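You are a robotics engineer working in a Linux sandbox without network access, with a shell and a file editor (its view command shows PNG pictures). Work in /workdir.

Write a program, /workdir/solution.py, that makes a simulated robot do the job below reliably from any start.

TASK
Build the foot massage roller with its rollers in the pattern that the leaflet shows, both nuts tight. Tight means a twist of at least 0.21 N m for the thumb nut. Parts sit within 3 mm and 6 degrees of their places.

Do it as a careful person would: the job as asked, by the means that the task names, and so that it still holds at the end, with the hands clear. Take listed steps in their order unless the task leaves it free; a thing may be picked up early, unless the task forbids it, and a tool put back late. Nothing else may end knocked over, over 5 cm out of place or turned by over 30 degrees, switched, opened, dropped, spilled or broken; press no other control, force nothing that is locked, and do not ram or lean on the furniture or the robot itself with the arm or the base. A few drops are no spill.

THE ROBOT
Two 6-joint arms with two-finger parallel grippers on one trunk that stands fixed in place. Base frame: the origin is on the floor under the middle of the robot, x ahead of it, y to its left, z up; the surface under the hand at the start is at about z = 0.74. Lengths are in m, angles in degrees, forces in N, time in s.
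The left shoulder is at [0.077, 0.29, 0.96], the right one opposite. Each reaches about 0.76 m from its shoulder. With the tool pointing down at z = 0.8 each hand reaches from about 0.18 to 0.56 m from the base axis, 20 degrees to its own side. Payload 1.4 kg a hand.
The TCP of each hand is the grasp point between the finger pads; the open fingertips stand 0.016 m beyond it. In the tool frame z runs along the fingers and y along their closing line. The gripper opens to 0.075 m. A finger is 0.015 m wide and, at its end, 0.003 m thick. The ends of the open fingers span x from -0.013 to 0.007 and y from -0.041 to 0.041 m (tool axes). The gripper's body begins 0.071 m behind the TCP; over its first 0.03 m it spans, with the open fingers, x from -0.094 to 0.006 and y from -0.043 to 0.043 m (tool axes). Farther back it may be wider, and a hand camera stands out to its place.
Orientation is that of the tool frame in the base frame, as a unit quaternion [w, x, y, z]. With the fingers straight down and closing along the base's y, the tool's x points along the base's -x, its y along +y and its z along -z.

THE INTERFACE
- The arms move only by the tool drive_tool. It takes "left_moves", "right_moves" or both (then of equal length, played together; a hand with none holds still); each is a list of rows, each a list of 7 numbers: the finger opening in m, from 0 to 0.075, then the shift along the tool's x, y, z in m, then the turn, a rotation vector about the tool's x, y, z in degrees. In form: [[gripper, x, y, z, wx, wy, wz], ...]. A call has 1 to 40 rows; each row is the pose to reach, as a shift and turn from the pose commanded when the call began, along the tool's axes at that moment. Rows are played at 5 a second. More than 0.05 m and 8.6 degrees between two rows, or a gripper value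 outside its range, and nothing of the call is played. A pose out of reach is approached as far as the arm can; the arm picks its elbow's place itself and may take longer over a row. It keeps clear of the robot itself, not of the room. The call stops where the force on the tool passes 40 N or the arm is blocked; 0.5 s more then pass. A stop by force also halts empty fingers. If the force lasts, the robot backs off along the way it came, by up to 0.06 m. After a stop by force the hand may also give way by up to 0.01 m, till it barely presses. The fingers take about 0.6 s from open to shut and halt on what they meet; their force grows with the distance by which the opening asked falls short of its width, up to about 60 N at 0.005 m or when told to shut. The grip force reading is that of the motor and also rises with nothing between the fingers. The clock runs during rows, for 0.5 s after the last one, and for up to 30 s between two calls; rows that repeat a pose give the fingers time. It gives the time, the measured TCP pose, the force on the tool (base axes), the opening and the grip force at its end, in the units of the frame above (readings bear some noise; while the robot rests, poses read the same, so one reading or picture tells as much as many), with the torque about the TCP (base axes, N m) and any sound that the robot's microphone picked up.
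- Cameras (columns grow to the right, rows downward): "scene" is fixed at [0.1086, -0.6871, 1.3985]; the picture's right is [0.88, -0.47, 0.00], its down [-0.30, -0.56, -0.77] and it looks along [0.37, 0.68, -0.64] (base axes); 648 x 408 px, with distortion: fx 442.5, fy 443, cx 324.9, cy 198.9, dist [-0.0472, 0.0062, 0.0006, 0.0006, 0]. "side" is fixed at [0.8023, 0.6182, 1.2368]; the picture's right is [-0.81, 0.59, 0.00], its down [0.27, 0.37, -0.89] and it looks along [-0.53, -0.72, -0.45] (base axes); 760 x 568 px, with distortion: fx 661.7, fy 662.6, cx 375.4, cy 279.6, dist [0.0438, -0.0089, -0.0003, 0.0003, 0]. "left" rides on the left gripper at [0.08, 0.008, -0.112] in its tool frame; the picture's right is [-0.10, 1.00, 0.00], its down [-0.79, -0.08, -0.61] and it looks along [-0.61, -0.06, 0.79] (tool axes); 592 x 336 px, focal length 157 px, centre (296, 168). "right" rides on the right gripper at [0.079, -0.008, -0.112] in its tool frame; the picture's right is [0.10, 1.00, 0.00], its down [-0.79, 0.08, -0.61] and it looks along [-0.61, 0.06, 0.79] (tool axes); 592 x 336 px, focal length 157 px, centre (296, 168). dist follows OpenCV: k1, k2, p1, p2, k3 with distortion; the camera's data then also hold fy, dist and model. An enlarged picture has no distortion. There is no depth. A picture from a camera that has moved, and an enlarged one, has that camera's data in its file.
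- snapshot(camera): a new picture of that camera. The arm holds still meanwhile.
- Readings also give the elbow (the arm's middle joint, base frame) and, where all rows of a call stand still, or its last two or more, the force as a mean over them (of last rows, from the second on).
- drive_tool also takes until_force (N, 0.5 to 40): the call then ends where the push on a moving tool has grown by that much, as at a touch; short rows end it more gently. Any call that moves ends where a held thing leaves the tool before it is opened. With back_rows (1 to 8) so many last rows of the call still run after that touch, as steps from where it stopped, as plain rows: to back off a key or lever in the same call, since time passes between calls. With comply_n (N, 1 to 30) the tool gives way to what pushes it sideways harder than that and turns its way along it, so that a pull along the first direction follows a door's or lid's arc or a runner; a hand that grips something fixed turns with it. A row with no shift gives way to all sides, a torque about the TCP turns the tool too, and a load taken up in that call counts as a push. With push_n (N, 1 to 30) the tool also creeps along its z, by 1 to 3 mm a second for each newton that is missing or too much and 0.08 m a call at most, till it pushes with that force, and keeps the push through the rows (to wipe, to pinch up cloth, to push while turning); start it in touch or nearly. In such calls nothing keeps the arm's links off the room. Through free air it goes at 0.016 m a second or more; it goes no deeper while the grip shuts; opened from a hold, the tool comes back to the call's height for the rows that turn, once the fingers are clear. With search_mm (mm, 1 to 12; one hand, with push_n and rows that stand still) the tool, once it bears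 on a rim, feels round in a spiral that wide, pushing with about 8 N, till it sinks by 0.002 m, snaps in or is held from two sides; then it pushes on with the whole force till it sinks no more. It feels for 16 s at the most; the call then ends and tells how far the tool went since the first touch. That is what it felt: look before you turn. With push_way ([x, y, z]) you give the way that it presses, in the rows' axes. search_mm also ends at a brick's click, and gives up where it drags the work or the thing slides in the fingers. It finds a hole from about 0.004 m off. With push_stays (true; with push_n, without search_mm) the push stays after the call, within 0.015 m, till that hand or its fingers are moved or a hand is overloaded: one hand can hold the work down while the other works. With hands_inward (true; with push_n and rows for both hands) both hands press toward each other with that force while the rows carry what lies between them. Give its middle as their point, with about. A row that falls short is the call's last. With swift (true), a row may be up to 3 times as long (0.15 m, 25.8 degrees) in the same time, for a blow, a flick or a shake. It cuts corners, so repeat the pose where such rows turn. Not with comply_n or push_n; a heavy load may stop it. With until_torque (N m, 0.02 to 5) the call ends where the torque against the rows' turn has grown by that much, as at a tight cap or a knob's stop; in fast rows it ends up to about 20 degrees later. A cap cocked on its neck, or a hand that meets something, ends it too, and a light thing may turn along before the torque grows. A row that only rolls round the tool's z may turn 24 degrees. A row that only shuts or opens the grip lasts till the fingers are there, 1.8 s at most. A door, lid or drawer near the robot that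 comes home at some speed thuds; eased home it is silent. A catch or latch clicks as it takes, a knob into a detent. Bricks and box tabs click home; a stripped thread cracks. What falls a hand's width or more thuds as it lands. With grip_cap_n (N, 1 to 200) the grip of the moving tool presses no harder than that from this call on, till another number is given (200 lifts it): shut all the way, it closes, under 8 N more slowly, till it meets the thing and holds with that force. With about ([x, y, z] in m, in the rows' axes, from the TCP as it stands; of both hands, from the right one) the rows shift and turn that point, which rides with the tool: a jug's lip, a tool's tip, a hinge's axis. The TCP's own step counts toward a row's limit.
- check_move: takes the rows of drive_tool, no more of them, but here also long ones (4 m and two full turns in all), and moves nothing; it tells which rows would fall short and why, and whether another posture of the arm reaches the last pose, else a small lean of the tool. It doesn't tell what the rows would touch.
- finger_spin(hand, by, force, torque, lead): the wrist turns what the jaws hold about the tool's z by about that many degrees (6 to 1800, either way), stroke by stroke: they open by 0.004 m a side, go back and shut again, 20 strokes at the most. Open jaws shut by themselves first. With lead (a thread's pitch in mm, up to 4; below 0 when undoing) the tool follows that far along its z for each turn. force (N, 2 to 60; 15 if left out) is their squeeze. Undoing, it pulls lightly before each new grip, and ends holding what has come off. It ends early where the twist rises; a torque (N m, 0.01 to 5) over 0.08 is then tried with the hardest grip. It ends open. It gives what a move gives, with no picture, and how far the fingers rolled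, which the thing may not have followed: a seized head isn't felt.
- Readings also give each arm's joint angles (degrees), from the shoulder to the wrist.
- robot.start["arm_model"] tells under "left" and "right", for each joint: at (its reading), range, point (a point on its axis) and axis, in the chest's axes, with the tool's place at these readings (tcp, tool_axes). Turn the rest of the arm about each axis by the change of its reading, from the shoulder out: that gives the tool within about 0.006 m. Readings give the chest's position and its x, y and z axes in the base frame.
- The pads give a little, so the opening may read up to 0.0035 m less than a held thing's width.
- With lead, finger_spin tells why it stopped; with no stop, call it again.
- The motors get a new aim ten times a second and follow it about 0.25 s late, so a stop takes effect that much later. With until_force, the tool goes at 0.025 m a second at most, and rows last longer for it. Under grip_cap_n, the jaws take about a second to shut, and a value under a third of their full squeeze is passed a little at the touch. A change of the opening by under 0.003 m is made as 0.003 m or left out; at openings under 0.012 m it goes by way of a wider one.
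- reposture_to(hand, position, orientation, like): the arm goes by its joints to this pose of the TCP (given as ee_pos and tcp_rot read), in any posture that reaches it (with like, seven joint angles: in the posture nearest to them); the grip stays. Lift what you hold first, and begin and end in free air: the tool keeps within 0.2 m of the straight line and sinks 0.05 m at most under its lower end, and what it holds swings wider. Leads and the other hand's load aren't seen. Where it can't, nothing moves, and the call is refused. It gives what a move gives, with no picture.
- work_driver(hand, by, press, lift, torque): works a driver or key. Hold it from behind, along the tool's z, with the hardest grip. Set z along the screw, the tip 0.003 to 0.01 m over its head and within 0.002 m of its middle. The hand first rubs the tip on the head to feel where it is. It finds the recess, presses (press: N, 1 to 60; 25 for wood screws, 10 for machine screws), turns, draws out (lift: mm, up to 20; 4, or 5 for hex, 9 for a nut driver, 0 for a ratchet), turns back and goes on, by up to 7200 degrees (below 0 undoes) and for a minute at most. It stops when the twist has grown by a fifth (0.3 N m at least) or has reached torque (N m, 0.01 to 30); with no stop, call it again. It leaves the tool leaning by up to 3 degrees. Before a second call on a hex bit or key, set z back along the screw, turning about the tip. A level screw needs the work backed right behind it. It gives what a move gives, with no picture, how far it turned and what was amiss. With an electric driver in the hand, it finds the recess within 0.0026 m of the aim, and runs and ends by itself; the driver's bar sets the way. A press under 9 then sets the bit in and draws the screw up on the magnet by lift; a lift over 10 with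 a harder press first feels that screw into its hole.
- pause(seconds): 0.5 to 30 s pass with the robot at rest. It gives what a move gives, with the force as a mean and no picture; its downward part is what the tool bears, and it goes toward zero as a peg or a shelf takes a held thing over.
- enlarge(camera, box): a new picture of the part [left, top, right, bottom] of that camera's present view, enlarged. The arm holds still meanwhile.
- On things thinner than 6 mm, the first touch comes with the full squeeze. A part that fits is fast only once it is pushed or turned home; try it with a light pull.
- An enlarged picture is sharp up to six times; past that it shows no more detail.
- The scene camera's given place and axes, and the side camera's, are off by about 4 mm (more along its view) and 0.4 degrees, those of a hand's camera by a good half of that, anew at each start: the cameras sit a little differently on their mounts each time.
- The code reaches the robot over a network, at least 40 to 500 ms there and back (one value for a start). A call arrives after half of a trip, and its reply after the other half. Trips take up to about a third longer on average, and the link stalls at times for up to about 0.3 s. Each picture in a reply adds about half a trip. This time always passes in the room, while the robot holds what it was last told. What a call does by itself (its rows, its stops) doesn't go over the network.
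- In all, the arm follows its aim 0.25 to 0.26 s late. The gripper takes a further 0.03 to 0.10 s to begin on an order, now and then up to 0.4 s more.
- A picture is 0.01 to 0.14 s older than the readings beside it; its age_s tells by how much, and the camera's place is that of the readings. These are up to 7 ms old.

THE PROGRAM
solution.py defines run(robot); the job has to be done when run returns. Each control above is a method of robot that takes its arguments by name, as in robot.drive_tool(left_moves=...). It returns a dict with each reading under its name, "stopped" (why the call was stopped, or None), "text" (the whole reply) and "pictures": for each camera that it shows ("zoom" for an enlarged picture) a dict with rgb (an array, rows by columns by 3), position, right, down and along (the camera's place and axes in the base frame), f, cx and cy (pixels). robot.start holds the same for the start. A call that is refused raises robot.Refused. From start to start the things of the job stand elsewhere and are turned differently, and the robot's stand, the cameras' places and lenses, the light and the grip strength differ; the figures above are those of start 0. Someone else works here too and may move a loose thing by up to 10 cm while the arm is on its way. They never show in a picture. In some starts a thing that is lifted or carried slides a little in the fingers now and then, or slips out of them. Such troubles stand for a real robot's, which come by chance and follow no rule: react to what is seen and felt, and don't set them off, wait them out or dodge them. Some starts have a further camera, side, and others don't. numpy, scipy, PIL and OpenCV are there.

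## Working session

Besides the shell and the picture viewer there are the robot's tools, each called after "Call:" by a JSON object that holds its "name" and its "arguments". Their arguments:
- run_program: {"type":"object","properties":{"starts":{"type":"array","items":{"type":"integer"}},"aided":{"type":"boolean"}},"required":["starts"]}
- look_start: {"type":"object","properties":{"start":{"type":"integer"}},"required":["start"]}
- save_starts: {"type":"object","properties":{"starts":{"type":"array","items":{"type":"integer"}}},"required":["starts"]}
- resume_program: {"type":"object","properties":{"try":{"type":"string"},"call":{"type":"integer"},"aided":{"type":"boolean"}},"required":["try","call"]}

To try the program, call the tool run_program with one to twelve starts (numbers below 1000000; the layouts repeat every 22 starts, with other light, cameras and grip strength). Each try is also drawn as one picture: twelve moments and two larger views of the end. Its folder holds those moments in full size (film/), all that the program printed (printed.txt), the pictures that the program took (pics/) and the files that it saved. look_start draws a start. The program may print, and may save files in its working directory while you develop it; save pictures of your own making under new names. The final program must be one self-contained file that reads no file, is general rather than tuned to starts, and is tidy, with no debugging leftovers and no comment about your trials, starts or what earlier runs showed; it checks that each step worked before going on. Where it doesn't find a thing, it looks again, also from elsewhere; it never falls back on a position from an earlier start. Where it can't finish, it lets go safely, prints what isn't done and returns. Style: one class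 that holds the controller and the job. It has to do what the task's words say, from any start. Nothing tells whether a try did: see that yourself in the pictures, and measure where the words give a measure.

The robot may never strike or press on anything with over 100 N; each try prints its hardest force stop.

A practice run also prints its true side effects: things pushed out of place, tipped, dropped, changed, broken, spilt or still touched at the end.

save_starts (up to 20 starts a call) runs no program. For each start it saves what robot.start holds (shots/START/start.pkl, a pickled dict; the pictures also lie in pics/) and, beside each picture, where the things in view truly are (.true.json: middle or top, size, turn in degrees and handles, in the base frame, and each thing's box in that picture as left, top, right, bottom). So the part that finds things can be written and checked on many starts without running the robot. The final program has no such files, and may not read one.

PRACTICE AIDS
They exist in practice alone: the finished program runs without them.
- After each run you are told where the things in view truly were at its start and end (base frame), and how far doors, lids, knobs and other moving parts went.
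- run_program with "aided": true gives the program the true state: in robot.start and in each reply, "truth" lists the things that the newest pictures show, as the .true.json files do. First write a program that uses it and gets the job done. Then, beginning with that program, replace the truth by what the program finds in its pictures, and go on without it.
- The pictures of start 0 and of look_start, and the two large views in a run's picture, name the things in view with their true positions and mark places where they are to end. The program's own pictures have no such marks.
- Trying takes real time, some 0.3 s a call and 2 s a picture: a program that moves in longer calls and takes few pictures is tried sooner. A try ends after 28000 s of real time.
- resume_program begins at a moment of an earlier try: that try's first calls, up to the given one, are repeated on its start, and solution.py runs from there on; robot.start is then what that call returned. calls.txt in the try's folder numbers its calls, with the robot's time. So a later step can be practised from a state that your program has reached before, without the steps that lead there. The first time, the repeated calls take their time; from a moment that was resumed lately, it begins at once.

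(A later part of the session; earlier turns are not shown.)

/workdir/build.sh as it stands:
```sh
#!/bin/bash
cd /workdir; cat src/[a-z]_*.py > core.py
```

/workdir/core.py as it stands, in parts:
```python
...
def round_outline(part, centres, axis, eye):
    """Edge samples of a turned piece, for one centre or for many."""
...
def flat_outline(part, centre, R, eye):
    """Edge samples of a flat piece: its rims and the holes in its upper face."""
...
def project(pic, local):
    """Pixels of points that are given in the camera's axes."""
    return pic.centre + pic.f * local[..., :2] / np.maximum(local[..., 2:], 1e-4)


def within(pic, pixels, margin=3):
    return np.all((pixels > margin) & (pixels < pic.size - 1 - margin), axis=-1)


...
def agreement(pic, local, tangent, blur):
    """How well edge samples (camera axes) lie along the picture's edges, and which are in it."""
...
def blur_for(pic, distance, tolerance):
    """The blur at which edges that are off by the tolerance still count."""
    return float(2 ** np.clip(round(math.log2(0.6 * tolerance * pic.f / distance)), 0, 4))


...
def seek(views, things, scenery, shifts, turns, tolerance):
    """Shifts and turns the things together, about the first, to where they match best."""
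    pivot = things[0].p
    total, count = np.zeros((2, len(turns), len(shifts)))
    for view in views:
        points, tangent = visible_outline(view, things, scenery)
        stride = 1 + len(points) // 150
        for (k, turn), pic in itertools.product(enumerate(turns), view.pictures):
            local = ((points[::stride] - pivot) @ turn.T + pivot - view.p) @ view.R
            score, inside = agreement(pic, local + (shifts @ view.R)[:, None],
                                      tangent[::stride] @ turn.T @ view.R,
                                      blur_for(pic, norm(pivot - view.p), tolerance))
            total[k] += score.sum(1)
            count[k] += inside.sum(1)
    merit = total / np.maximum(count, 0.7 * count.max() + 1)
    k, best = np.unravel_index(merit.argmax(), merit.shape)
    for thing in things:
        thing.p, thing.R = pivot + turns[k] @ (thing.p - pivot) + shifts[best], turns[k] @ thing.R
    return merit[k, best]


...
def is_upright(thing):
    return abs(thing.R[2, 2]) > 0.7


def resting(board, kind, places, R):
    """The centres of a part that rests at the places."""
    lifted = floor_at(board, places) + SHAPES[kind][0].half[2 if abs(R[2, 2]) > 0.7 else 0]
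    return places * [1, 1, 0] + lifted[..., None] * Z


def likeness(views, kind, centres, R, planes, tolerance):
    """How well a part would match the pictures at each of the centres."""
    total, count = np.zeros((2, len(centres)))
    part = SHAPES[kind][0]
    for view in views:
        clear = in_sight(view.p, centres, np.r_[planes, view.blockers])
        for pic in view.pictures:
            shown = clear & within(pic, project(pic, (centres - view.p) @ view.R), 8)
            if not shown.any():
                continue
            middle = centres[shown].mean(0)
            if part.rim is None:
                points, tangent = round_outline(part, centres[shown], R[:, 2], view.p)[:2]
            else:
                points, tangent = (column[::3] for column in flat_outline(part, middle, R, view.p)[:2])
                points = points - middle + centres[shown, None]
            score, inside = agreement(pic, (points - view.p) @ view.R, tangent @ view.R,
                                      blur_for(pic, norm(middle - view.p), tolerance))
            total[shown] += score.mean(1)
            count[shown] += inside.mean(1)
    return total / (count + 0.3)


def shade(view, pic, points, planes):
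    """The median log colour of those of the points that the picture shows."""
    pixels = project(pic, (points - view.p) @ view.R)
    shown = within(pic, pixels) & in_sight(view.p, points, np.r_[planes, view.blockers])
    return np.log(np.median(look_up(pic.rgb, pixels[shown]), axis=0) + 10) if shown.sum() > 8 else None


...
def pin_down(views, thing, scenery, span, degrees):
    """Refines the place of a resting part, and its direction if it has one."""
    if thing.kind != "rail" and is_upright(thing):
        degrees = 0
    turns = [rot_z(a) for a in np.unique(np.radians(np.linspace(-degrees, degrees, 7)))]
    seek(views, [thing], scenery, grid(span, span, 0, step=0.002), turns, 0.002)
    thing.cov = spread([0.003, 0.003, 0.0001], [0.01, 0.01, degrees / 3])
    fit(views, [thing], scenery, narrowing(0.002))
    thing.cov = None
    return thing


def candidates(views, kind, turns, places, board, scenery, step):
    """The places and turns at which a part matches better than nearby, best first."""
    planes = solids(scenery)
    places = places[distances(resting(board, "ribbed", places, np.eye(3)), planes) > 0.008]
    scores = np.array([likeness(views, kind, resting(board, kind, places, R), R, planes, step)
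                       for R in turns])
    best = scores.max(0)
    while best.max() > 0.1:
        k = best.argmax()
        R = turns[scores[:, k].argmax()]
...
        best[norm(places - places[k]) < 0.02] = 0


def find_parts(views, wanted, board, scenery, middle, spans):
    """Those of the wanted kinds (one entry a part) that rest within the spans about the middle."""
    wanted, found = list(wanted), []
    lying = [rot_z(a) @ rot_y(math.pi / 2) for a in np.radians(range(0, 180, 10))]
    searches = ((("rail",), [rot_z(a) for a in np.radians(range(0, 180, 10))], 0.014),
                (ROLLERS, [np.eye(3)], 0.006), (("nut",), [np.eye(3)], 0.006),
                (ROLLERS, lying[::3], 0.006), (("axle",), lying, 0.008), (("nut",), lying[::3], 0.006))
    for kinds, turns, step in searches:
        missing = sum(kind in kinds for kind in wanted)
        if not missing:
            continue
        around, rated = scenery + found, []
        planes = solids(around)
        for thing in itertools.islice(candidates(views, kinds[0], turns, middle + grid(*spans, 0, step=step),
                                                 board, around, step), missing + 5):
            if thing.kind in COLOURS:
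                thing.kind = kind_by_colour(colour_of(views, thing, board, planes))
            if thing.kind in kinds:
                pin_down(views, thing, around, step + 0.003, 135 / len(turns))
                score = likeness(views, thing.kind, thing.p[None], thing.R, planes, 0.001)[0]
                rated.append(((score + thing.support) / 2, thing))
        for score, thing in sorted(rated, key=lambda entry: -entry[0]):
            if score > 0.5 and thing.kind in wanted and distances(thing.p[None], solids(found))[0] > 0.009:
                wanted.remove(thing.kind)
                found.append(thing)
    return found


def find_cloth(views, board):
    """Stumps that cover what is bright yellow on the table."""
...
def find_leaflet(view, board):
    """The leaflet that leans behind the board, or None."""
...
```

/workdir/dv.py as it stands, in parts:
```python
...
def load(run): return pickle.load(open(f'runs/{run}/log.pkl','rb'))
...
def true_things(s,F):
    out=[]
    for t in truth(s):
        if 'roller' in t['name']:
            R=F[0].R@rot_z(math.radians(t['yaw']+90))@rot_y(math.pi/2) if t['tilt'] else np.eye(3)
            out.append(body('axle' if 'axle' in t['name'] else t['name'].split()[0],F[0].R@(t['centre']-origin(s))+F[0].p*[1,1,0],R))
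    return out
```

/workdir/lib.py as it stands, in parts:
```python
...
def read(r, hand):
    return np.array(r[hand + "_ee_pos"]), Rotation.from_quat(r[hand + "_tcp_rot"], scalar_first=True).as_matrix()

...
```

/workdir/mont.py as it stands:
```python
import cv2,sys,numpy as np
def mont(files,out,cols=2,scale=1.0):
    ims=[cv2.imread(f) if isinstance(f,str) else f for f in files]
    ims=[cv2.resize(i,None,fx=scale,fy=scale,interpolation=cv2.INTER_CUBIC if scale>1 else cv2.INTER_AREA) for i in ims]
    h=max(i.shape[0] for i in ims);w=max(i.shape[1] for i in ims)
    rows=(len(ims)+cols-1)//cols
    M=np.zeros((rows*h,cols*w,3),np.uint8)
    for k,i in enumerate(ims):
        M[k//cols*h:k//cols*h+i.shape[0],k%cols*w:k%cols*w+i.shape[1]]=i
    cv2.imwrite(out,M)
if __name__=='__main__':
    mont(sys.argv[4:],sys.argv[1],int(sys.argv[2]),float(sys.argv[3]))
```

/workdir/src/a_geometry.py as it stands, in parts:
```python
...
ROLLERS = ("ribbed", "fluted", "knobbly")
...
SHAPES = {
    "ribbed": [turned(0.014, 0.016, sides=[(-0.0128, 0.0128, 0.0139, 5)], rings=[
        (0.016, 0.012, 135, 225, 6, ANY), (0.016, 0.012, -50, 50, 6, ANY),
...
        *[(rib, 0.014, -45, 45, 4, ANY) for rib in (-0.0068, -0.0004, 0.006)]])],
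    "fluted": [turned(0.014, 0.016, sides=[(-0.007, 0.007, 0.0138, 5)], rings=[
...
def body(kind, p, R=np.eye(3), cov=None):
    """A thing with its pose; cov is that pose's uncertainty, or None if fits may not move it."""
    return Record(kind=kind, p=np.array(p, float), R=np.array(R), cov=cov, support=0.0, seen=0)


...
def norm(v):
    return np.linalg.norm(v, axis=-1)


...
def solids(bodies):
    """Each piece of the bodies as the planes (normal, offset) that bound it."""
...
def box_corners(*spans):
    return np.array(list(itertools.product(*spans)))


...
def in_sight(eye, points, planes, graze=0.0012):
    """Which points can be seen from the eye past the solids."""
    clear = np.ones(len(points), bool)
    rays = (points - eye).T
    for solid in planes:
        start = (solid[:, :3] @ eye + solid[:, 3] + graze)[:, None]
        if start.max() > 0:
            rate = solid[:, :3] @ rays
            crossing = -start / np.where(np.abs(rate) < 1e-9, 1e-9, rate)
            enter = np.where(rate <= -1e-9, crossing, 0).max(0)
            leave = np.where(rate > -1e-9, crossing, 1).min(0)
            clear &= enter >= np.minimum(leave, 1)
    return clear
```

```bash
cd /workdir && python3 - <<'E'
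s=open('src/a_geometry.py').read()
a=s.index("    clear = np.ones(len(points), bool)")
s=s[:a]+'''    clear = np.ones(len(points), bool)
    if not len(points):
        return clear
    starts = planes @ np.r_[eye, 1] + graze
    corners = box_corners(*zip(points.min(0), points.max(0)))
    beside = (starts > 0) & (starts + (planes[..., :3] @ (corners - eye).T).min(2) > 0)
    rays = (points - eye).T
    for k in np.flatnonzero((starts.max(1) > 0) & ~beside.any(1)):
        start, front = starts[k, :, None], starts[k] > 0
        behind = np.flatnonzero((start[front] + planes[k, front, :3] @ rays).max(0) < 0)
        rate = planes[k, :, :3] @ rays[:, behind]
        enter = (start[front] / -rate[front]).max(0)
        leave = (-start[~front] / np.maximum(rate[~front], 1e-9)).min(0, initial=1)
        clear[behind[enter < leave]] = False
    return clear
'''
open('src/a_geometry.py','w').write(s)

s=open('src/c_finding.py').read()
a=s.index("def likeness");b=s.index("def shade")
s=s[:a]+'''def likeness(views, kind, centres, turns, planes, tolerance):
    """How well a part would match the pictures, for each turn and each of the centres."""
    total, count = np.zeros((2, len(turns), len(centres)))
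    part = SHAPES[kind][0]
    for view in views:
        for pic in view.pictures:
            shown = within(pic, project(pic, (centres - view.p) @ view.R), 8)
            shown[shown] = in_sight(view.p, centres[shown], np.r_[planes, view.blockers])
            if not shown.any():
                continue
            middle = centres[shown].mean(0)
            for k, R in enumerate(turns):
                if part.rim is None:
                    points, tangent = round_outline(part, centres[shown], R[:, 2], view.p)[:2]
                else:
                    points, tangent = (each[::3] for each in flat_outline(part, middle, R, view.p)[:2])
                    points = points - middle + centres[shown, None]
                score, inside = agreement(pic, (points - view.p) @ view.R, tangent @ view.R,
                                          blur_for(pic, norm(middle - view.p), tolerance))
                total[k, shown] += score.mean(1)
                count[k, shown] += inside.mean(1)
    return total / (count + 0.3)


def showing(views, point):
    """The views, with only those pictures that the point lies in."""
    narrowed = [Record(**{**vars(view), "cov": None, "pictures": [
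        pic for pic in view.pictures if within(pic, project(pic, (point - view.p) @ view.R))]})
        for view in views]
    return [view for view in narrowed if view.pictures]


'''+s[b:]
s=s.replace('''    scores = np.array([likeness(views, kind, resting(board, kind, places, R), R, planes, step)
                       for R in turns])
''','''    places = resting(board, kind, places, turns[0])
    scores = likeness(views, kind, places, turns, planes, step)
''')
s=s.replace('''        R = turns[scores[:, k].argmax()]
        yield body(kind, resting(board, kind, places[k], R), R)''','''        yield body(kind, places[k], turns[scores[:, k].argmax()])''')
s=s.replace('''    """Refines the place of a resting part, and its direction if it has one."""
''','''    """Refines a resting part's place and direction; tells how surely it is there, up to 1."""
    views = showing(views, thing.p)
''')
s=s.replace('''    thing.cov = None
    return thing
''','''    thing.cov = None
    score = likeness(views, thing.kind, thing.p[None], [thing.R], solids(scenery), 0.001)
    return (score.item() + thing.support) / 2
''')
s=s.replace('''                pin_down(views, thing, around, step + 0.003, 135 / len(turns))
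                score = likeness(views, thing.kind, thing.p[None], thing.R, planes, 0.001)[0]
                rated.append(((score + thing.support) / 2, thing))
''','''                rated.append((pin_down(views, thing, around, step + 0.003, 135 / len(turns)), thing))
''')
s=s.replace("missing + 5","missing + 9").replace("    for view in views:\n        for pic in view.pictures:\n            own","    for view in showing(views, thing.p):\n        for pic in view.pictures:\n            own")
open('src/c_finding.py','w').write(s)
E
./build.sh; cat > tmp/t3.py <<'E'
from dv import *
import core,cProfile
pd=core.pin_down
def spy(v,t,*a):
    t.score=pd(v,t,*a);ALL.append(t);return t.score
core.pin_down=spy
def go(s):
    global ALL;ALL=[]
    V,F,U=pickle.load(open(f'tmp/V{s}.pkl','rb'));sc=F+U
    T=true_things(s,F);TP=np.array([t.p for t in T])
    l=find_leaflet(V[7],F[1]);cl=find_cloth(V,F[1])
    t=time.time();P=find_parts(V,[*ROLLERS*4,'nut','nut','rail'],F[1],sc+[l]+cl,F[1].p,(.23,.44))
    print(s,len(P),time.time()-t)
    for c in ALL:
        k=norm(TP-c.p).argmin();acc=any(c is p for p in P)
        if not is_upright(c) or not acc:print(acc,c.kind,is_upright(c),round(c.score,2),c.seen,round(c.support,2),c.p-F[0].p,(T[k].kind==c.kind,((TP[k]-c.p)*1e3)[:2]) if norm(TP[k]-c.p)<.025 else '')
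pr=cProfile.Profile();pr.enable()
for s in map(int,sys.argv[1:]): go(s)
import pstats;pstats.Stats(pr).sort_stats('cumtime').print_stats(14)
E
./py tmp/t3.py 0 21 | cut -c1-130
```

```text
0 14 12.793191194534302
False rail True 0.66 1021 0.68 [-0.11  0.02 -0.01] 
False rail True 0.33 1075 0.4 [ 0.15 -0.   -0.02] 
False rail True 0.67 1025 0.69 [-0.11 -0.04 -0.01] 
False rail True 0.29 994 0.36 [ 0.15 -0.04 -0.02] 
False rail True 0.32 1085 0.39 [ 0.15  0.01 -0.02] 
False rail True 0.23 333 0.3 [-0.18 -0.28 -0.02] 
False rail True 0.26 499 0.36 [-0.18 -0.22 -0.02] 
False rail True 0.26 436 0.35 [-0.18 -0.26 -0.02] 
False rail True 0.28 1034 0.33 [ 0.15 -0.06 -0.02] 
False fluted True 0.37 39 0.46 [-0.15  0.36 -0.01] (True, array([1.39, 5.17]))
False knobbly True 0.27 196 0.43 [ 0.13  0.26 -0.01] (True, array([8.47, 7.3 ]))
False ribbed True 0.26 47 0.36 [-0.13  0.34 -0.01] 
False ribbed True 0.19 397 0.21 [ 0.22  0.01 -0.01] 
False knobbly True 0.19 213 0.28 [ 0.11  0.25 -0.  ] 
False ribbed True 0.26 335 0.42 [ 0.22  0.14 -0.01] 
False nut True 0.2 230 0.31 [ 0.02  0.25 -0.01] 
False nut True 0.29 39 0.36 [-0.14  0.32 -0.01] 
False nut True 0.24 78 0.29 [-0.14 -0.32 -0.01] 
False nut True 0.2 99 0.38 [ 0.04  0.29 -0.01] (False, array([ -7.23, -15.91]))
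False fluted False 0.44 39 0.54 [-0.15  0.37 -0.02] (True, array([-1.09,  0.04]))
True knobbly False 0.75 202 0.83 [ 0.14  0.27 -0.02] (True, array([-0.96, -1.11]))
False ribbed False 0.27 125 0.34 [ 0.07  0.35 -0.02] 
21 13 14.450141668319702
False rail True 0.69 1339 0.71 [-0.11 -0.03 -0.01] 
False rail True 0.68 1329 0.71 [-0.11  0.04 -0.01] 
False rail True 0.68 1456 0.7 [-0.11  0.04 -0.01] 
False rail True 0.23 813 0.25 [ 0.2  -0.19 -0.02] 
False rail True 0.21 546 0.29 [-0.18 -0.23 -0.02] 
False rail True 0.2 1966 0.21 [-0.06  0.01 -0.01] 
False rail True 0.22 407 0.3 [-0.18 -0.27 -0.02] 
False rail True 0.24 1144 0.29 [ 0.14 -0.15 -0.02] 
False rail True 0.25 1021 0.31 [ 0.15 -0.18 -0.02] 
False knobbly True 0.35 178 0.53 [-0.01  0.36 -0.01] (True, array([1.63, 1.3 ]))
False ribbed True 0.3 100 0.37 [-0.1   0.37 -0.01] (True, array([ 1.99, -2.65]))
False ribbed True 0.23 249 0.32 [-0.04  0.35 -0.01] 
False ribbed True 0.22 416 0.28 [ 0.18 -0.1  -0.01] 
False ribbed True 0.08 100 0.15 [-0.19 -0.32 -0.01] 
False ribbed True 0.2 227 0.27 [ 0.2  -0.27 -0.01] 
False nut True 0.33 64 0.52 [-0.19  0.32 -0.02] 
False nut True 0.12 265 0.15 [ 0.05  0.32 -0.01] 
False knobbly False 0.33 184 0.39 [-0.    0.37 -0.02] (True, array([-2.35, -3.92]))
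False ribbed False 0.3 100 0.39 [-0.1   0.37 -0.02] (True, array([ 3.48, -5.16]))
False ribbed False 0.21 171 0.29 [-0.18  0.2  -0.02] 
False ribbed False 0.2 182 0.23 [ 0.21 -0.28 -0.02] 
False ribbed False 0.29 238 0.43 [-0.04  0.35 -0.02] 
         3760250 function calls (3757710 primitive calls) in 27.647 seconds

   Ordered by: cumulative time
   List reduced from 556 to 14 due to restriction <14>

   ncalls  tottime  percall  cumtime  percall filename:lineno(function)
        2    0.001    0.000   27.641   13.821 /workdir/tmp/t3.py:7(go)
        2    0.003    0.002   27.243   13.622 /workdir/core.py:772(find_parts)
       78    1.243    0.016   16.464    0.211 /workdir/core.py:689(likeness)
      114    0.013    0.000   16.269    0.143 /workdir/core.py:759(candidates)
     3137    0.844    0.000   14.643    0.005 /workdir/core.py:508(agreement)
       70    0.001    0.000    9.720    0.139 /workdir/tmp/t3.py:4(spy)
       70    0.005    0.000    9.719    0.139 /workdir/core.py:745(pin_down)
       74    0.576    0.008    6.889    0.093 /workdir/core.py:634(seek)
   179945    4.924    0.000    4.924    0.000 {method 'reduce' of 'numpy.ufunc' objects}
     5775    2.174    0.000    4.438    0.001 /workdir/core.py:489(image_direction)
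     1629    3.279    0.002    4.334    0.003 /workdir/core.py:398(round_outline)
     4142    2.452    0.001    3.339    0.001 /workdir/core.py:493(look_up)
     3424    1.601    0.000    2.577    0.001 /workdir/core.py:378(in_sight)
       72    0.099    0.001    2.496    0.035 /workdir/core.py:573(fit)
```

```bash
cd /workdir && ls && wc -l src/* && cat src/a_geometry.py
```

```text
__pycache__
build.sh
core.py
dev.py
dv.py
e1.py
e2.py
e3.py
harness.py
lib.py
mk.sh
mont.py
pics
py
runs
shots
solution.py
src
start0
tmp
x1.py
x2.py
  394 src/a_geometry.py
  269 src/b_vision.py
  175 src/c_finding.py
  218 src/d_control.py
 1056 total
"""Builds the foot massage roller: axles, three layers of rollers, top rail and thumb nuts.

Every thing is a body of known shape whose outline is fitted to the pictures. The same fits
calibrate the cameras and the arms, whose readings are off by millimetres and degrees.
Lengths are in metres; angles are in radians unless they are called yaw, tilt or degrees.
"""
import itertools
import math
from functools import lru_cache
from types import SimpleNamespace as Record

import cv2
import numpy as np
from scipy.spatial import ConvexHull
from scipy.spatial.transform import Rotation

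X, Y, Z = np.eye(3)

# ---------------------------------------------------------------------------- the kit

TABLE_Z = 0.740
BOARD_Z = 0.752
BASE_TOP = 0.770
SHOULDER_Z = 0.8675
STUD_TOP = 0.894
AXLE_SEATS = (0.051, 0.017, -0.017, -0.051)
STUD_SEATS = (0.086, -0.086)
RACK_SEATS = (0.072, 0.024, -0.024, -0.072)
ROLLERS = ("ribbed", "fluted", "knobbly")

# How the inside of an edge differs from its outside, as a direction in log colour.
ANY, DARK, COOL = range(3)
TONES = np.array([[0, 0, 0], [-0.58, -0.58, -0.58], [-1.2, 0, 1.2]], np.float32)


def piece(half, corner=0.0, at=(0, 0, 0), rings=(), sides=(), rim=None, holes=(), bore=0.0,
          lines=()):
    """An upright prism with rounded corners, and the edges by which it is recognised.

    rings: (height, radius, first degree, last degree, samples, tone), 0 degrees facing the eye.
    sides: (lowest, highest, radius, samples). rim: the tone of a flat piece's outline.
    lines: (start, end, outward direction, samples) of straight edges that are dark inside.
    """
    marks = [(h, r, a, 0, tone) for h, r, a0, a1, n, tone in rings for a in np.linspace(a0, a1, n)]
    marks += [(h, r, a, 1, ANY) for h0, h1, r, n in sides for h in np.linspace(h0, h1, n)
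              for a in (-90, 90)]
    return Record(half=np.array(half), corner=corner, at=np.array(at, float),
                  marks=np.array(marks), rim=rim, holes=holes, bore=bore, lines=lines)


def turned(radius, half_length, **more):
    return piece((radius, radius, half_length), radius, **more)


SHAPES = {
    "ribbed": [turned(0.014, 0.016, sides=[(-0.0128, 0.0128, 0.0139, 5)], rings=[
        (0.016, 0.012, 135, 225, 6, ANY), (0.016, 0.012, -50, 50, 6, ANY),
        (0.015, 0.0044, 60, 300, 9, DARK), (-0.0136, 0.014, -60, 60, 7, ANY),
        *[(rib, 0.014, -45, 45, 4, ANY) for rib in (-0.0068, -0.0004, 0.006)]])],
    "fluted": [turned(0.014, 0.016, sides=[(-0.007, 0.007, 0.0138, 5)], rings=[
        (0.016, 0.0132, 105, 255, 7, ANY), (0.016, 0.0132, -60, 60, 6, ANY),
        (0.015, 0.0044, 60, 300, 9, DARK), (-0.016, 0.0132, -60, 60, 7, ANY)])],
    "knobbly": [turned(0.014, 0.016, sides=[(-0.012, 0.012, 0.0133, 4)], rings=[
        (0.016, 0.0126, 110, 250, 7, ANY), (0.016, 0.0126, -60, 60, 6, ANY),
        (0.015, 0.0044, 60, 300, 9, DARK), (-0.016, 0.0126, -50, 50, 7, ANY)])],
    "nut": [turned(0.015, 0.007, sides=[(-0.004, 0.004, 0.015, 3)], rings=[
        (0.007, 0.015, 105, 255, 9, ANY), (0.007, 0.015, -60, 60, 6, ANY),
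        (0.006, 0.0043, 60, 300, 9, DARK), (-0.007, 0.015, -70, 70, 9, ANY)])],
    "axle": [turned(0.004, 0.062, sides=[(-0.057, 0.057, 0.004, 20)], rings=[
        (0.062, 0.0022, 140, 220, 4, ANY), (-0.0595, 0.004, 40, 65, 2, ANY),
        (-0.0595, 0.004, -65, -40, 2, ANY), (-0.062, 0.0022, -30, 30, 3, ANY)])],
    "rail": [piece((0.022, 0.102, 0.008), 0.016, rim=ANY, holes=AXLE_SEATS + STUD_SEATS,
                   bore=0.0045)],
    "frame": [piece((0.022, 0.102, 0.009), 0.016, (0, 0, -0.009), rim=ANY, holes=AXLE_SEATS,
                    bore=0.0037)]
    + [turned(0.007, 0.04875, at=(0, y, 0.04875), sides=[(-0.044, 0.044, 0.007, 12)],
              rings=[(0.04875, 0.007, -130, 130, 9, ANY)]) for y in STUD_SEATS]
    + [turned(0.004, 0.01325, at=(0, y, 0.11075), sides=[(-0.01, 0.0, 0.004, 3)])
       for y in STUD_SEATS],
    "rack": [piece((0.014, 0.09, 0.015), 0.003, rim=DARK)],
    "board": [piece((0.135, 0.33, 0.006), 0.001, (-0.02, 0, -0.006), rim=COOL)]
    + [piece((0.006, 0.012, 0.006), at=(x, y, 0.006)) for x in (-0.0285, 0.0285)
       for y in (-0.068, 0.068)]
    + [piece((0.013, 0.006, 0.006), at=(0, y, 0.006)) for y in (-0.1085, 0.1085)],
    "fingertips": [piece((0, 0, 0), lines=[
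        ((0.007, s * 0.0406, 0.014), (0.007, s * 0.0445, -0.008), s * Y, 10),
        ((-0.0067, s * 0.0375, 0.013), (-0.0158, s * 0.0375, 0.003), -s * Y, 8),
        ((0.007, s * 0.0381, 0.016), (0.007, s * 0.0392, 0.016), X, 3)]) for s in (-1, 1)],
    "table": [piece((1, 1, 0.02), at=(0, 0, -0.02))],
    "plate": [piece((0.122, 0.43, 0.034))],
    "mast": [turned(0.04, 0.5)],
    "cloth": [turned(0.026, 0.022)],
    "leaflet": [piece((0.1485, 0.21, 0.0005), 0.001, (0.1485, 0, 0), rim=ANY)],
}


def body(kind, p, R=np.eye(3), cov=None):
    """A thing with its pose; cov is that pose's uncertainty, or None if fits may not move it."""
    return Record(kind=kind, p=np.array(p, float), R=np.array(R), cov=cov, support=0.0, seen=0)


# ---------------------------------------------------------------------------- rotations

def rot_x(a):
    c, s = math.cos(a), math.sin(a)
    return np.array([[1, 0, 0], [0, c, -s], [0, s, c]])


def rot_y(a):
    c, s = math.cos(a), math.sin(a)
    return np.array([[c, 0, s], [0, 1, 0], [-s, 0, c]])


def rot_z(a):
    c, s = math.cos(a), math.sin(a)
    return np.array([[c, -s, 0], [s, c, 0], [0, 0, 1]])


def rotation(vector):
    return cv2.Rodrigues(np.array(vector, float))[0]


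def rotvec(R):
    return Rotation.from_matrix(R).as_rotvec()


def norm(v):
    return np.linalg.norm(v, axis=-1)


def unit(v):
    return v / (norm(v)[..., None] + 1e-12)


def swing(a, b):
    """The least rotation that takes direction a to direction b."""
    axis = np.cross(a, b)
    return rotation(unit(axis) * math.atan2(norm(axis), np.dot(a, b)))


def difference(pose, other):
    """Shift and rotation vector that lead from other to pose."""
    return np.r_[pose[0] - other[0], rotvec(pose[1] @ other[1].T)]


def compose(pose, local):
    return pose[0] + pose[1] @ local[0], pose[1] @ local[1]


def invert(pose):
    return -pose[0] @ pose[1], pose[1].T


def spread(shift, degrees, axes=np.eye(3), lever=np.zeros(3)):
    """Covariance of a pose from its standard deviations along and about the given axes.

    lever leads to the pose from the point about which it may turn.
    """
    effect = np.block([[axes, np.cross(axes.T, lever).T], [0 * axes, axes]])
    sigma = np.r_[np.ones(3) * shift, np.ones(3) * np.radians(degrees)]
    return effect @ np.diag(sigma ** 2 + 1e-12) @ effect.T


# ---------------------------------------------------------------------------- the arms

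SIDE = {"left": 1.0, "right": -1.0}
TOOL_DOWN = np.diag([-1.0, 1.0, -1.0])
JOINT_LOW = np.radians([-148, -88, -58, -178, -88, -118])
JOINT_HIGH = np.radians([148, 118, 85, -2, 88, 118])
LINKS = np.array([[0.02, 0, 0], [0, 0, 0.264], [0.245, 0, 0.06], [0, 0, -0.074], [0, 0, 0],
                  [-0.044, 0, -0.1663]])
JOINT_TURNS = (rot_z, rot_y, rot_y, rot_y, rot_x, rot_z)
JOINT_AXES = (2, 1, 1, 1, 0, 2)
LINK_WEIGHTS = np.array([0, 12, 9, 4.5, 3.5, 6])
MAX_GAP = 0.075


def attitude(yaw, tilt):
    """Tool axes with the fingers leaning ahead by tilt, toward yaw, closing level."""
    return rot_z(math.radians(yaw)) @ rot_y(-math.radians(tilt)) @ TOOL_DOWN


def heading(direction):
    return math.degrees(math.atan2(direction[1], direction[0]))


def arm_root(hand):
    return np.array([0.06, 0.3 * SIDE[hand], 0.96])


def chain(hand, joints):
    """Places of the six joints and the TCP, the joints' axes, and the tool's axes."""
    R, points, axes = np.eye(3), [arm_root(hand)], []
    for angle, turn, axis, link in zip(joints, JOINT_TURNS, JOINT_AXES, LINKS):
        R = R @ turn(angle)
        axes.append(R[:, axis])
        points.append(points[-1] + R @ link)
    return np.array(points), np.array(axes), R @ TOOL_DOWN


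def forward(hand, joints):
    points, _, R = chain(hand, joints)
    return points[-1], R


def inverse(hand, p, R):
    """Joint angles for a tool pose; a pose too far away gives an elbow beyond its range."""
    G = R @ TOOL_DOWN
    wrist = p - G @ LINKS[5] - arm_root(hand)
    base = math.atan2(wrist[1], wrist[0])
    M = rot_z(-base) @ G
    pitch = math.atan2(M[0, 2], M[2, 2])
    out = math.hypot(wrist[0], wrist[1]) - LINKS[0, 0] - LINKS[3, 2] * math.sin(pitch)
    up = wrist[2] - LINKS[3, 2] * math.cos(pitch)
    upper, fore = norm(LINKS[1:3])
    far = min(max(math.hypot(out, up), 0.05), upper + fore - 1e-6)
    shoulder = math.atan2(out, up) - math.acos((upper ** 2 + far ** 2 - fore ** 2) / (2 * upper * far))
    elbow = (math.pi / 2 + math.atan2(LINKS[2, 2], LINKS[2, 0])
             - math.acos((upper ** 2 + fore ** 2 - far ** 2) / (2 * upper * fore)))
    return np.array([base, shoulder, elbow, pitch - shoulder - elbow,
                     -math.asin(min(max(M[1, 2], -1), 1)), math.atan2(M[1, 0], M[1, 1])])


def joint_room(joints):
    """Degrees left to the nearest joint limit."""
    return math.degrees(min((joints - JOINT_LOW).min(), (JOINT_HIGH - joints).min()))


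def within_range(joints):
    margin = math.radians(3)
    return np.clip(joints, JOINT_LOW + margin, JOINT_HIGH - margin)


def joint_path(hand, stations, step=0.035, degrees=7):
    """Evenly spaced joint angles from the first station, through the others, to the last."""
    dense = np.concatenate([np.linspace(a, b, 12) for a, b in zip(stations, stations[1:])])
    rates = np.array([jacobian(hand, a) @ (b - a) for a, b in zip(dense, dense[1:])])
    rows = np.r_[0, np.maximum(norm(rates[:, :3]) / step,
                               np.degrees(norm(rates[:, 3:])) / degrees).cumsum()]
    marks = np.linspace(0, rows[-1], 2 + int(rows[-1]))[1:]
    return np.array([np.interp(marks, rows, column) for column in dense.T]).T


def jacobian(hand, joints):
    points, axes, _ = chain(hand, joints)
    return np.r_[np.cross(axes, points[-1] - points[:-1]).T, axes.T]


def gravity_load(hand, joints):
    points, axes, _ = chain(hand, joints)
    weights = np.triu(np.tile(LINK_WEIGHTS, (6, 1)))
    lever = weights @ ((points[:-1] + points[1:]) / 2) - weights.sum(1)[:, None] * points[:-1]
    return lever[:, 0] * axes[:, 1] - lever[:, 1] * axes[:, 0]


# An arm's errors: joint offsets, joint play, sag per load, root shift, camera shift and turn.
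OFFSET, PLAY, SAG, ROOT, MOUNT, AIM = (slice(0, 6), slice(6, 12), slice(12, 18), slice(18, 21),
                                       slice(21, 24), slice(24, 27))
PLAY_SIGMA = np.radians([0.12, 0.05, 0.06, 0.08, 0.10, 0.08])
ERROR_SIGMA = np.r_[np.radians([0.8, 0.8, 0.8, 2.5, 2.5, 3.0]), PLAY_SIGMA,
                    np.radians([0.001, 0.06, 0.06, 0.5, 0.4, 0.3]), [0.01] * 3, [0.003] * 3,
                    np.radians([0.25] * 3)]


def joint_errors(hand, joints, errors):
    return errors[OFFSET] + errors[PLAY] + errors[SAG] * gravity_load(hand, joints)


def true_pose(hand, joints, errors):
    """Where the tool is when the joints read so."""
    p, R = forward(hand, joints + joint_errors(hand, joints, errors))
    return p + errors[ROOT], R


def camera_pose(hand, joints, errors, mount):
    p, R = true_pose(hand, joints, errors)
    return p + R @ (mount[0] + errors[MOUNT]), R @ rotation(errors[AIM]) @ mount[1]


def joints_for(hand, pose, errors):
    """What the joints read when the tool is at this pose."""
    joints = inverse(hand, pose[0] - errors[ROOT], pose[1])
    return joints - joint_errors(hand, joints - errors[OFFSET], errors)


# ---------------------------------------------------------------------------- solids

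FACETS = 18
PRISM = np.array([[math.cos(a), math.sin(a), 0] for a in np.arange(16) * math.pi / 8] + [Z, -Z])

# Sections of a finger from its tip back: tool z, least tool x, thickness.
FINGER = ((0.016, -0.007, 0.003), (-0.015, -0.034, 0.007), (-0.032, -0.058, 0.013),
          (-0.056, -0.094, 0.022))
FINGER_FRONT = 0.007


def solids(bodies):
    """Each piece of the bodies as the planes (normal, offset) that bound it."""
    found = []
    for thing in bodies:
        normals = PRISM @ thing.R.T
        for part in SHAPES[thing.kind]:
            core = part.half - [part.corner, part.corner, 0]
            reach = np.abs(PRISM) @ core + part.corner * (PRISM[:, 2] == 0)
            found.append(np.c_[normals, -reach - normals @ (thing.p + thing.R @ part.at)])
    return np.array(found).reshape(-1, FACETS, 4)


def hull_planes(corners):
    planes = np.unique(ConvexHull(corners).equations.round(6), axis=0)
    return planes[np.arange(FACETS) % len(planes)]


def box_corners(*spans):
    return np.array(list(itertools.product(*spans)))


def skin(corners, step):
    """Points all over the faces of a block whose corners are ordered as box_corners does."""
    shares = box_corners(*[np.linspace(0, 1, 2 + int(norm(corners[7] - corners[7 - k]) / step))
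                           for k in (4, 2, 1)])
    shares = shares[np.any(shares % 1 == 0, axis=1), None]
    return np.where(box_corners(*[(0, 1)] * 3), shares, 1 - shares).prod(2) @ corners


@lru_cache(maxsize=None)
def surface(kind):
    """Points all over a part, in its own axes."""
    part = SHAPES[kind][0]
    points = skin(box_corners(*[(-half, half) for half in part.half]), 0.007)
    core = np.clip(points, -part.half + [part.corner, part.corner, 0],
                   part.half - [part.corner, part.corner, 0])
    return core + unit(points - core) * np.minimum(norm(points - core), part.corner)[:, None]


@lru_cache(maxsize=None)
def gripper_shape(gap_mm):
    """The hand in tool axes: bounding planes of its convex pieces and points on their faces."""
    inner = gap_mm / 2000
    blocks = []
    for side, sections in itertools.product((-1, 1), zip(FINGER, FINGER[1:])):
        blocks.append(np.array([(x, side * y, z) for z, back, thick in sections
                                for x in (back, FINGER_FRONT) for y in (inner, inner + thick)]))
    wide = max(0.046, inner + 0.022)
    blocks.append(box_corners((-0.094, 0.007), (-wide, wide), (-0.07, -0.058)))
    blocks.append(box_corners((-0.094, 0.006), (-0.046, 0.046), (-0.1, -0.07)))
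    blocks.append(box_corners((-0.08, -0.01), (-0.034, 0.034), (-0.2, -0.1)))
    blocks.append(box_corners((0.07, 0.104), (-0.02, 0.02), (-0.14, -0.105)))
    return (np.array([hull_planes(corners) for corners in blocks]),
            np.concatenate([skin(corners, 0.007 if corners[:, 2].min() > -0.04 else 0.013)
                            for corners in blocks]))


def moved_planes(planes, pose):
    normals = planes[..., :3] @ pose[1].T
    return np.concatenate([normals, (planes[..., 3] - normals @ pose[0])[..., None]], axis=-1)


def arm_solids(hand, joints):
    """The links from the root to the wrist, generously."""
    points = chain(hand, joints)[0]
    cube = box_corners(*[(-0.05, 0.05)] * 3)
    ends = [points[0] - 0.08 * Z, *points[1:5]]
    return np.array([hull_planes(np.r_[a + cube, b + cube]) for a, b in zip(ends, ends[1:])])


def distances(points, planes):
    """Distance of each point from the nearest solid; below zero inside one."""
    middle = points.mean(0)
    planes = planes[(planes @ np.r_[middle, 1]).max(1) < norm(points - middle).max() + 0.05]
    if not len(planes):
        return np.full(len(points), 0.05)
    flat = planes.transpose(1, 0, 2).reshape(-1, 4).astype(np.float32)
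    height = flat[:, :3] @ points.T.astype(np.float32) + flat[:, 3:]
    return height.reshape(FACETS, len(planes), -1).max(0).min(0)


def in_sight(eye, points, planes, graze=0.0012):
    """Which points can be seen from the eye past the solids."""
    clear = np.ones(len(points), bool)
    if not len(points):
        return clear
    starts = planes @ np.r_[eye, 1] + graze
    corners = box_corners(*zip(points.min(0), points.max(0)))
    beside = (starts > 0) & (starts + (planes[..., :3] @ (corners - eye).T).min(2) > 0)
    rays = (points - eye).T
    for k in np.flatnonzero((starts.max(1) > 0) & ~beside.any(1)):
        start, front = starts[k, :, None], starts[k] > 0
        behind = np.flatnonzero((start[front] + planes[k, front, :3] @ rays).max(0) < 0)
        rate = planes[k, :, :3] @ rays[:, behind]
        enter = (start[front] / -rate[front]).max(0)
        leave = (-start[~front] / np.maximum(rate[~front], 1e-9)).min(0, initial=1)
        clear[behind[enter < leave]] = False
    return clear
```

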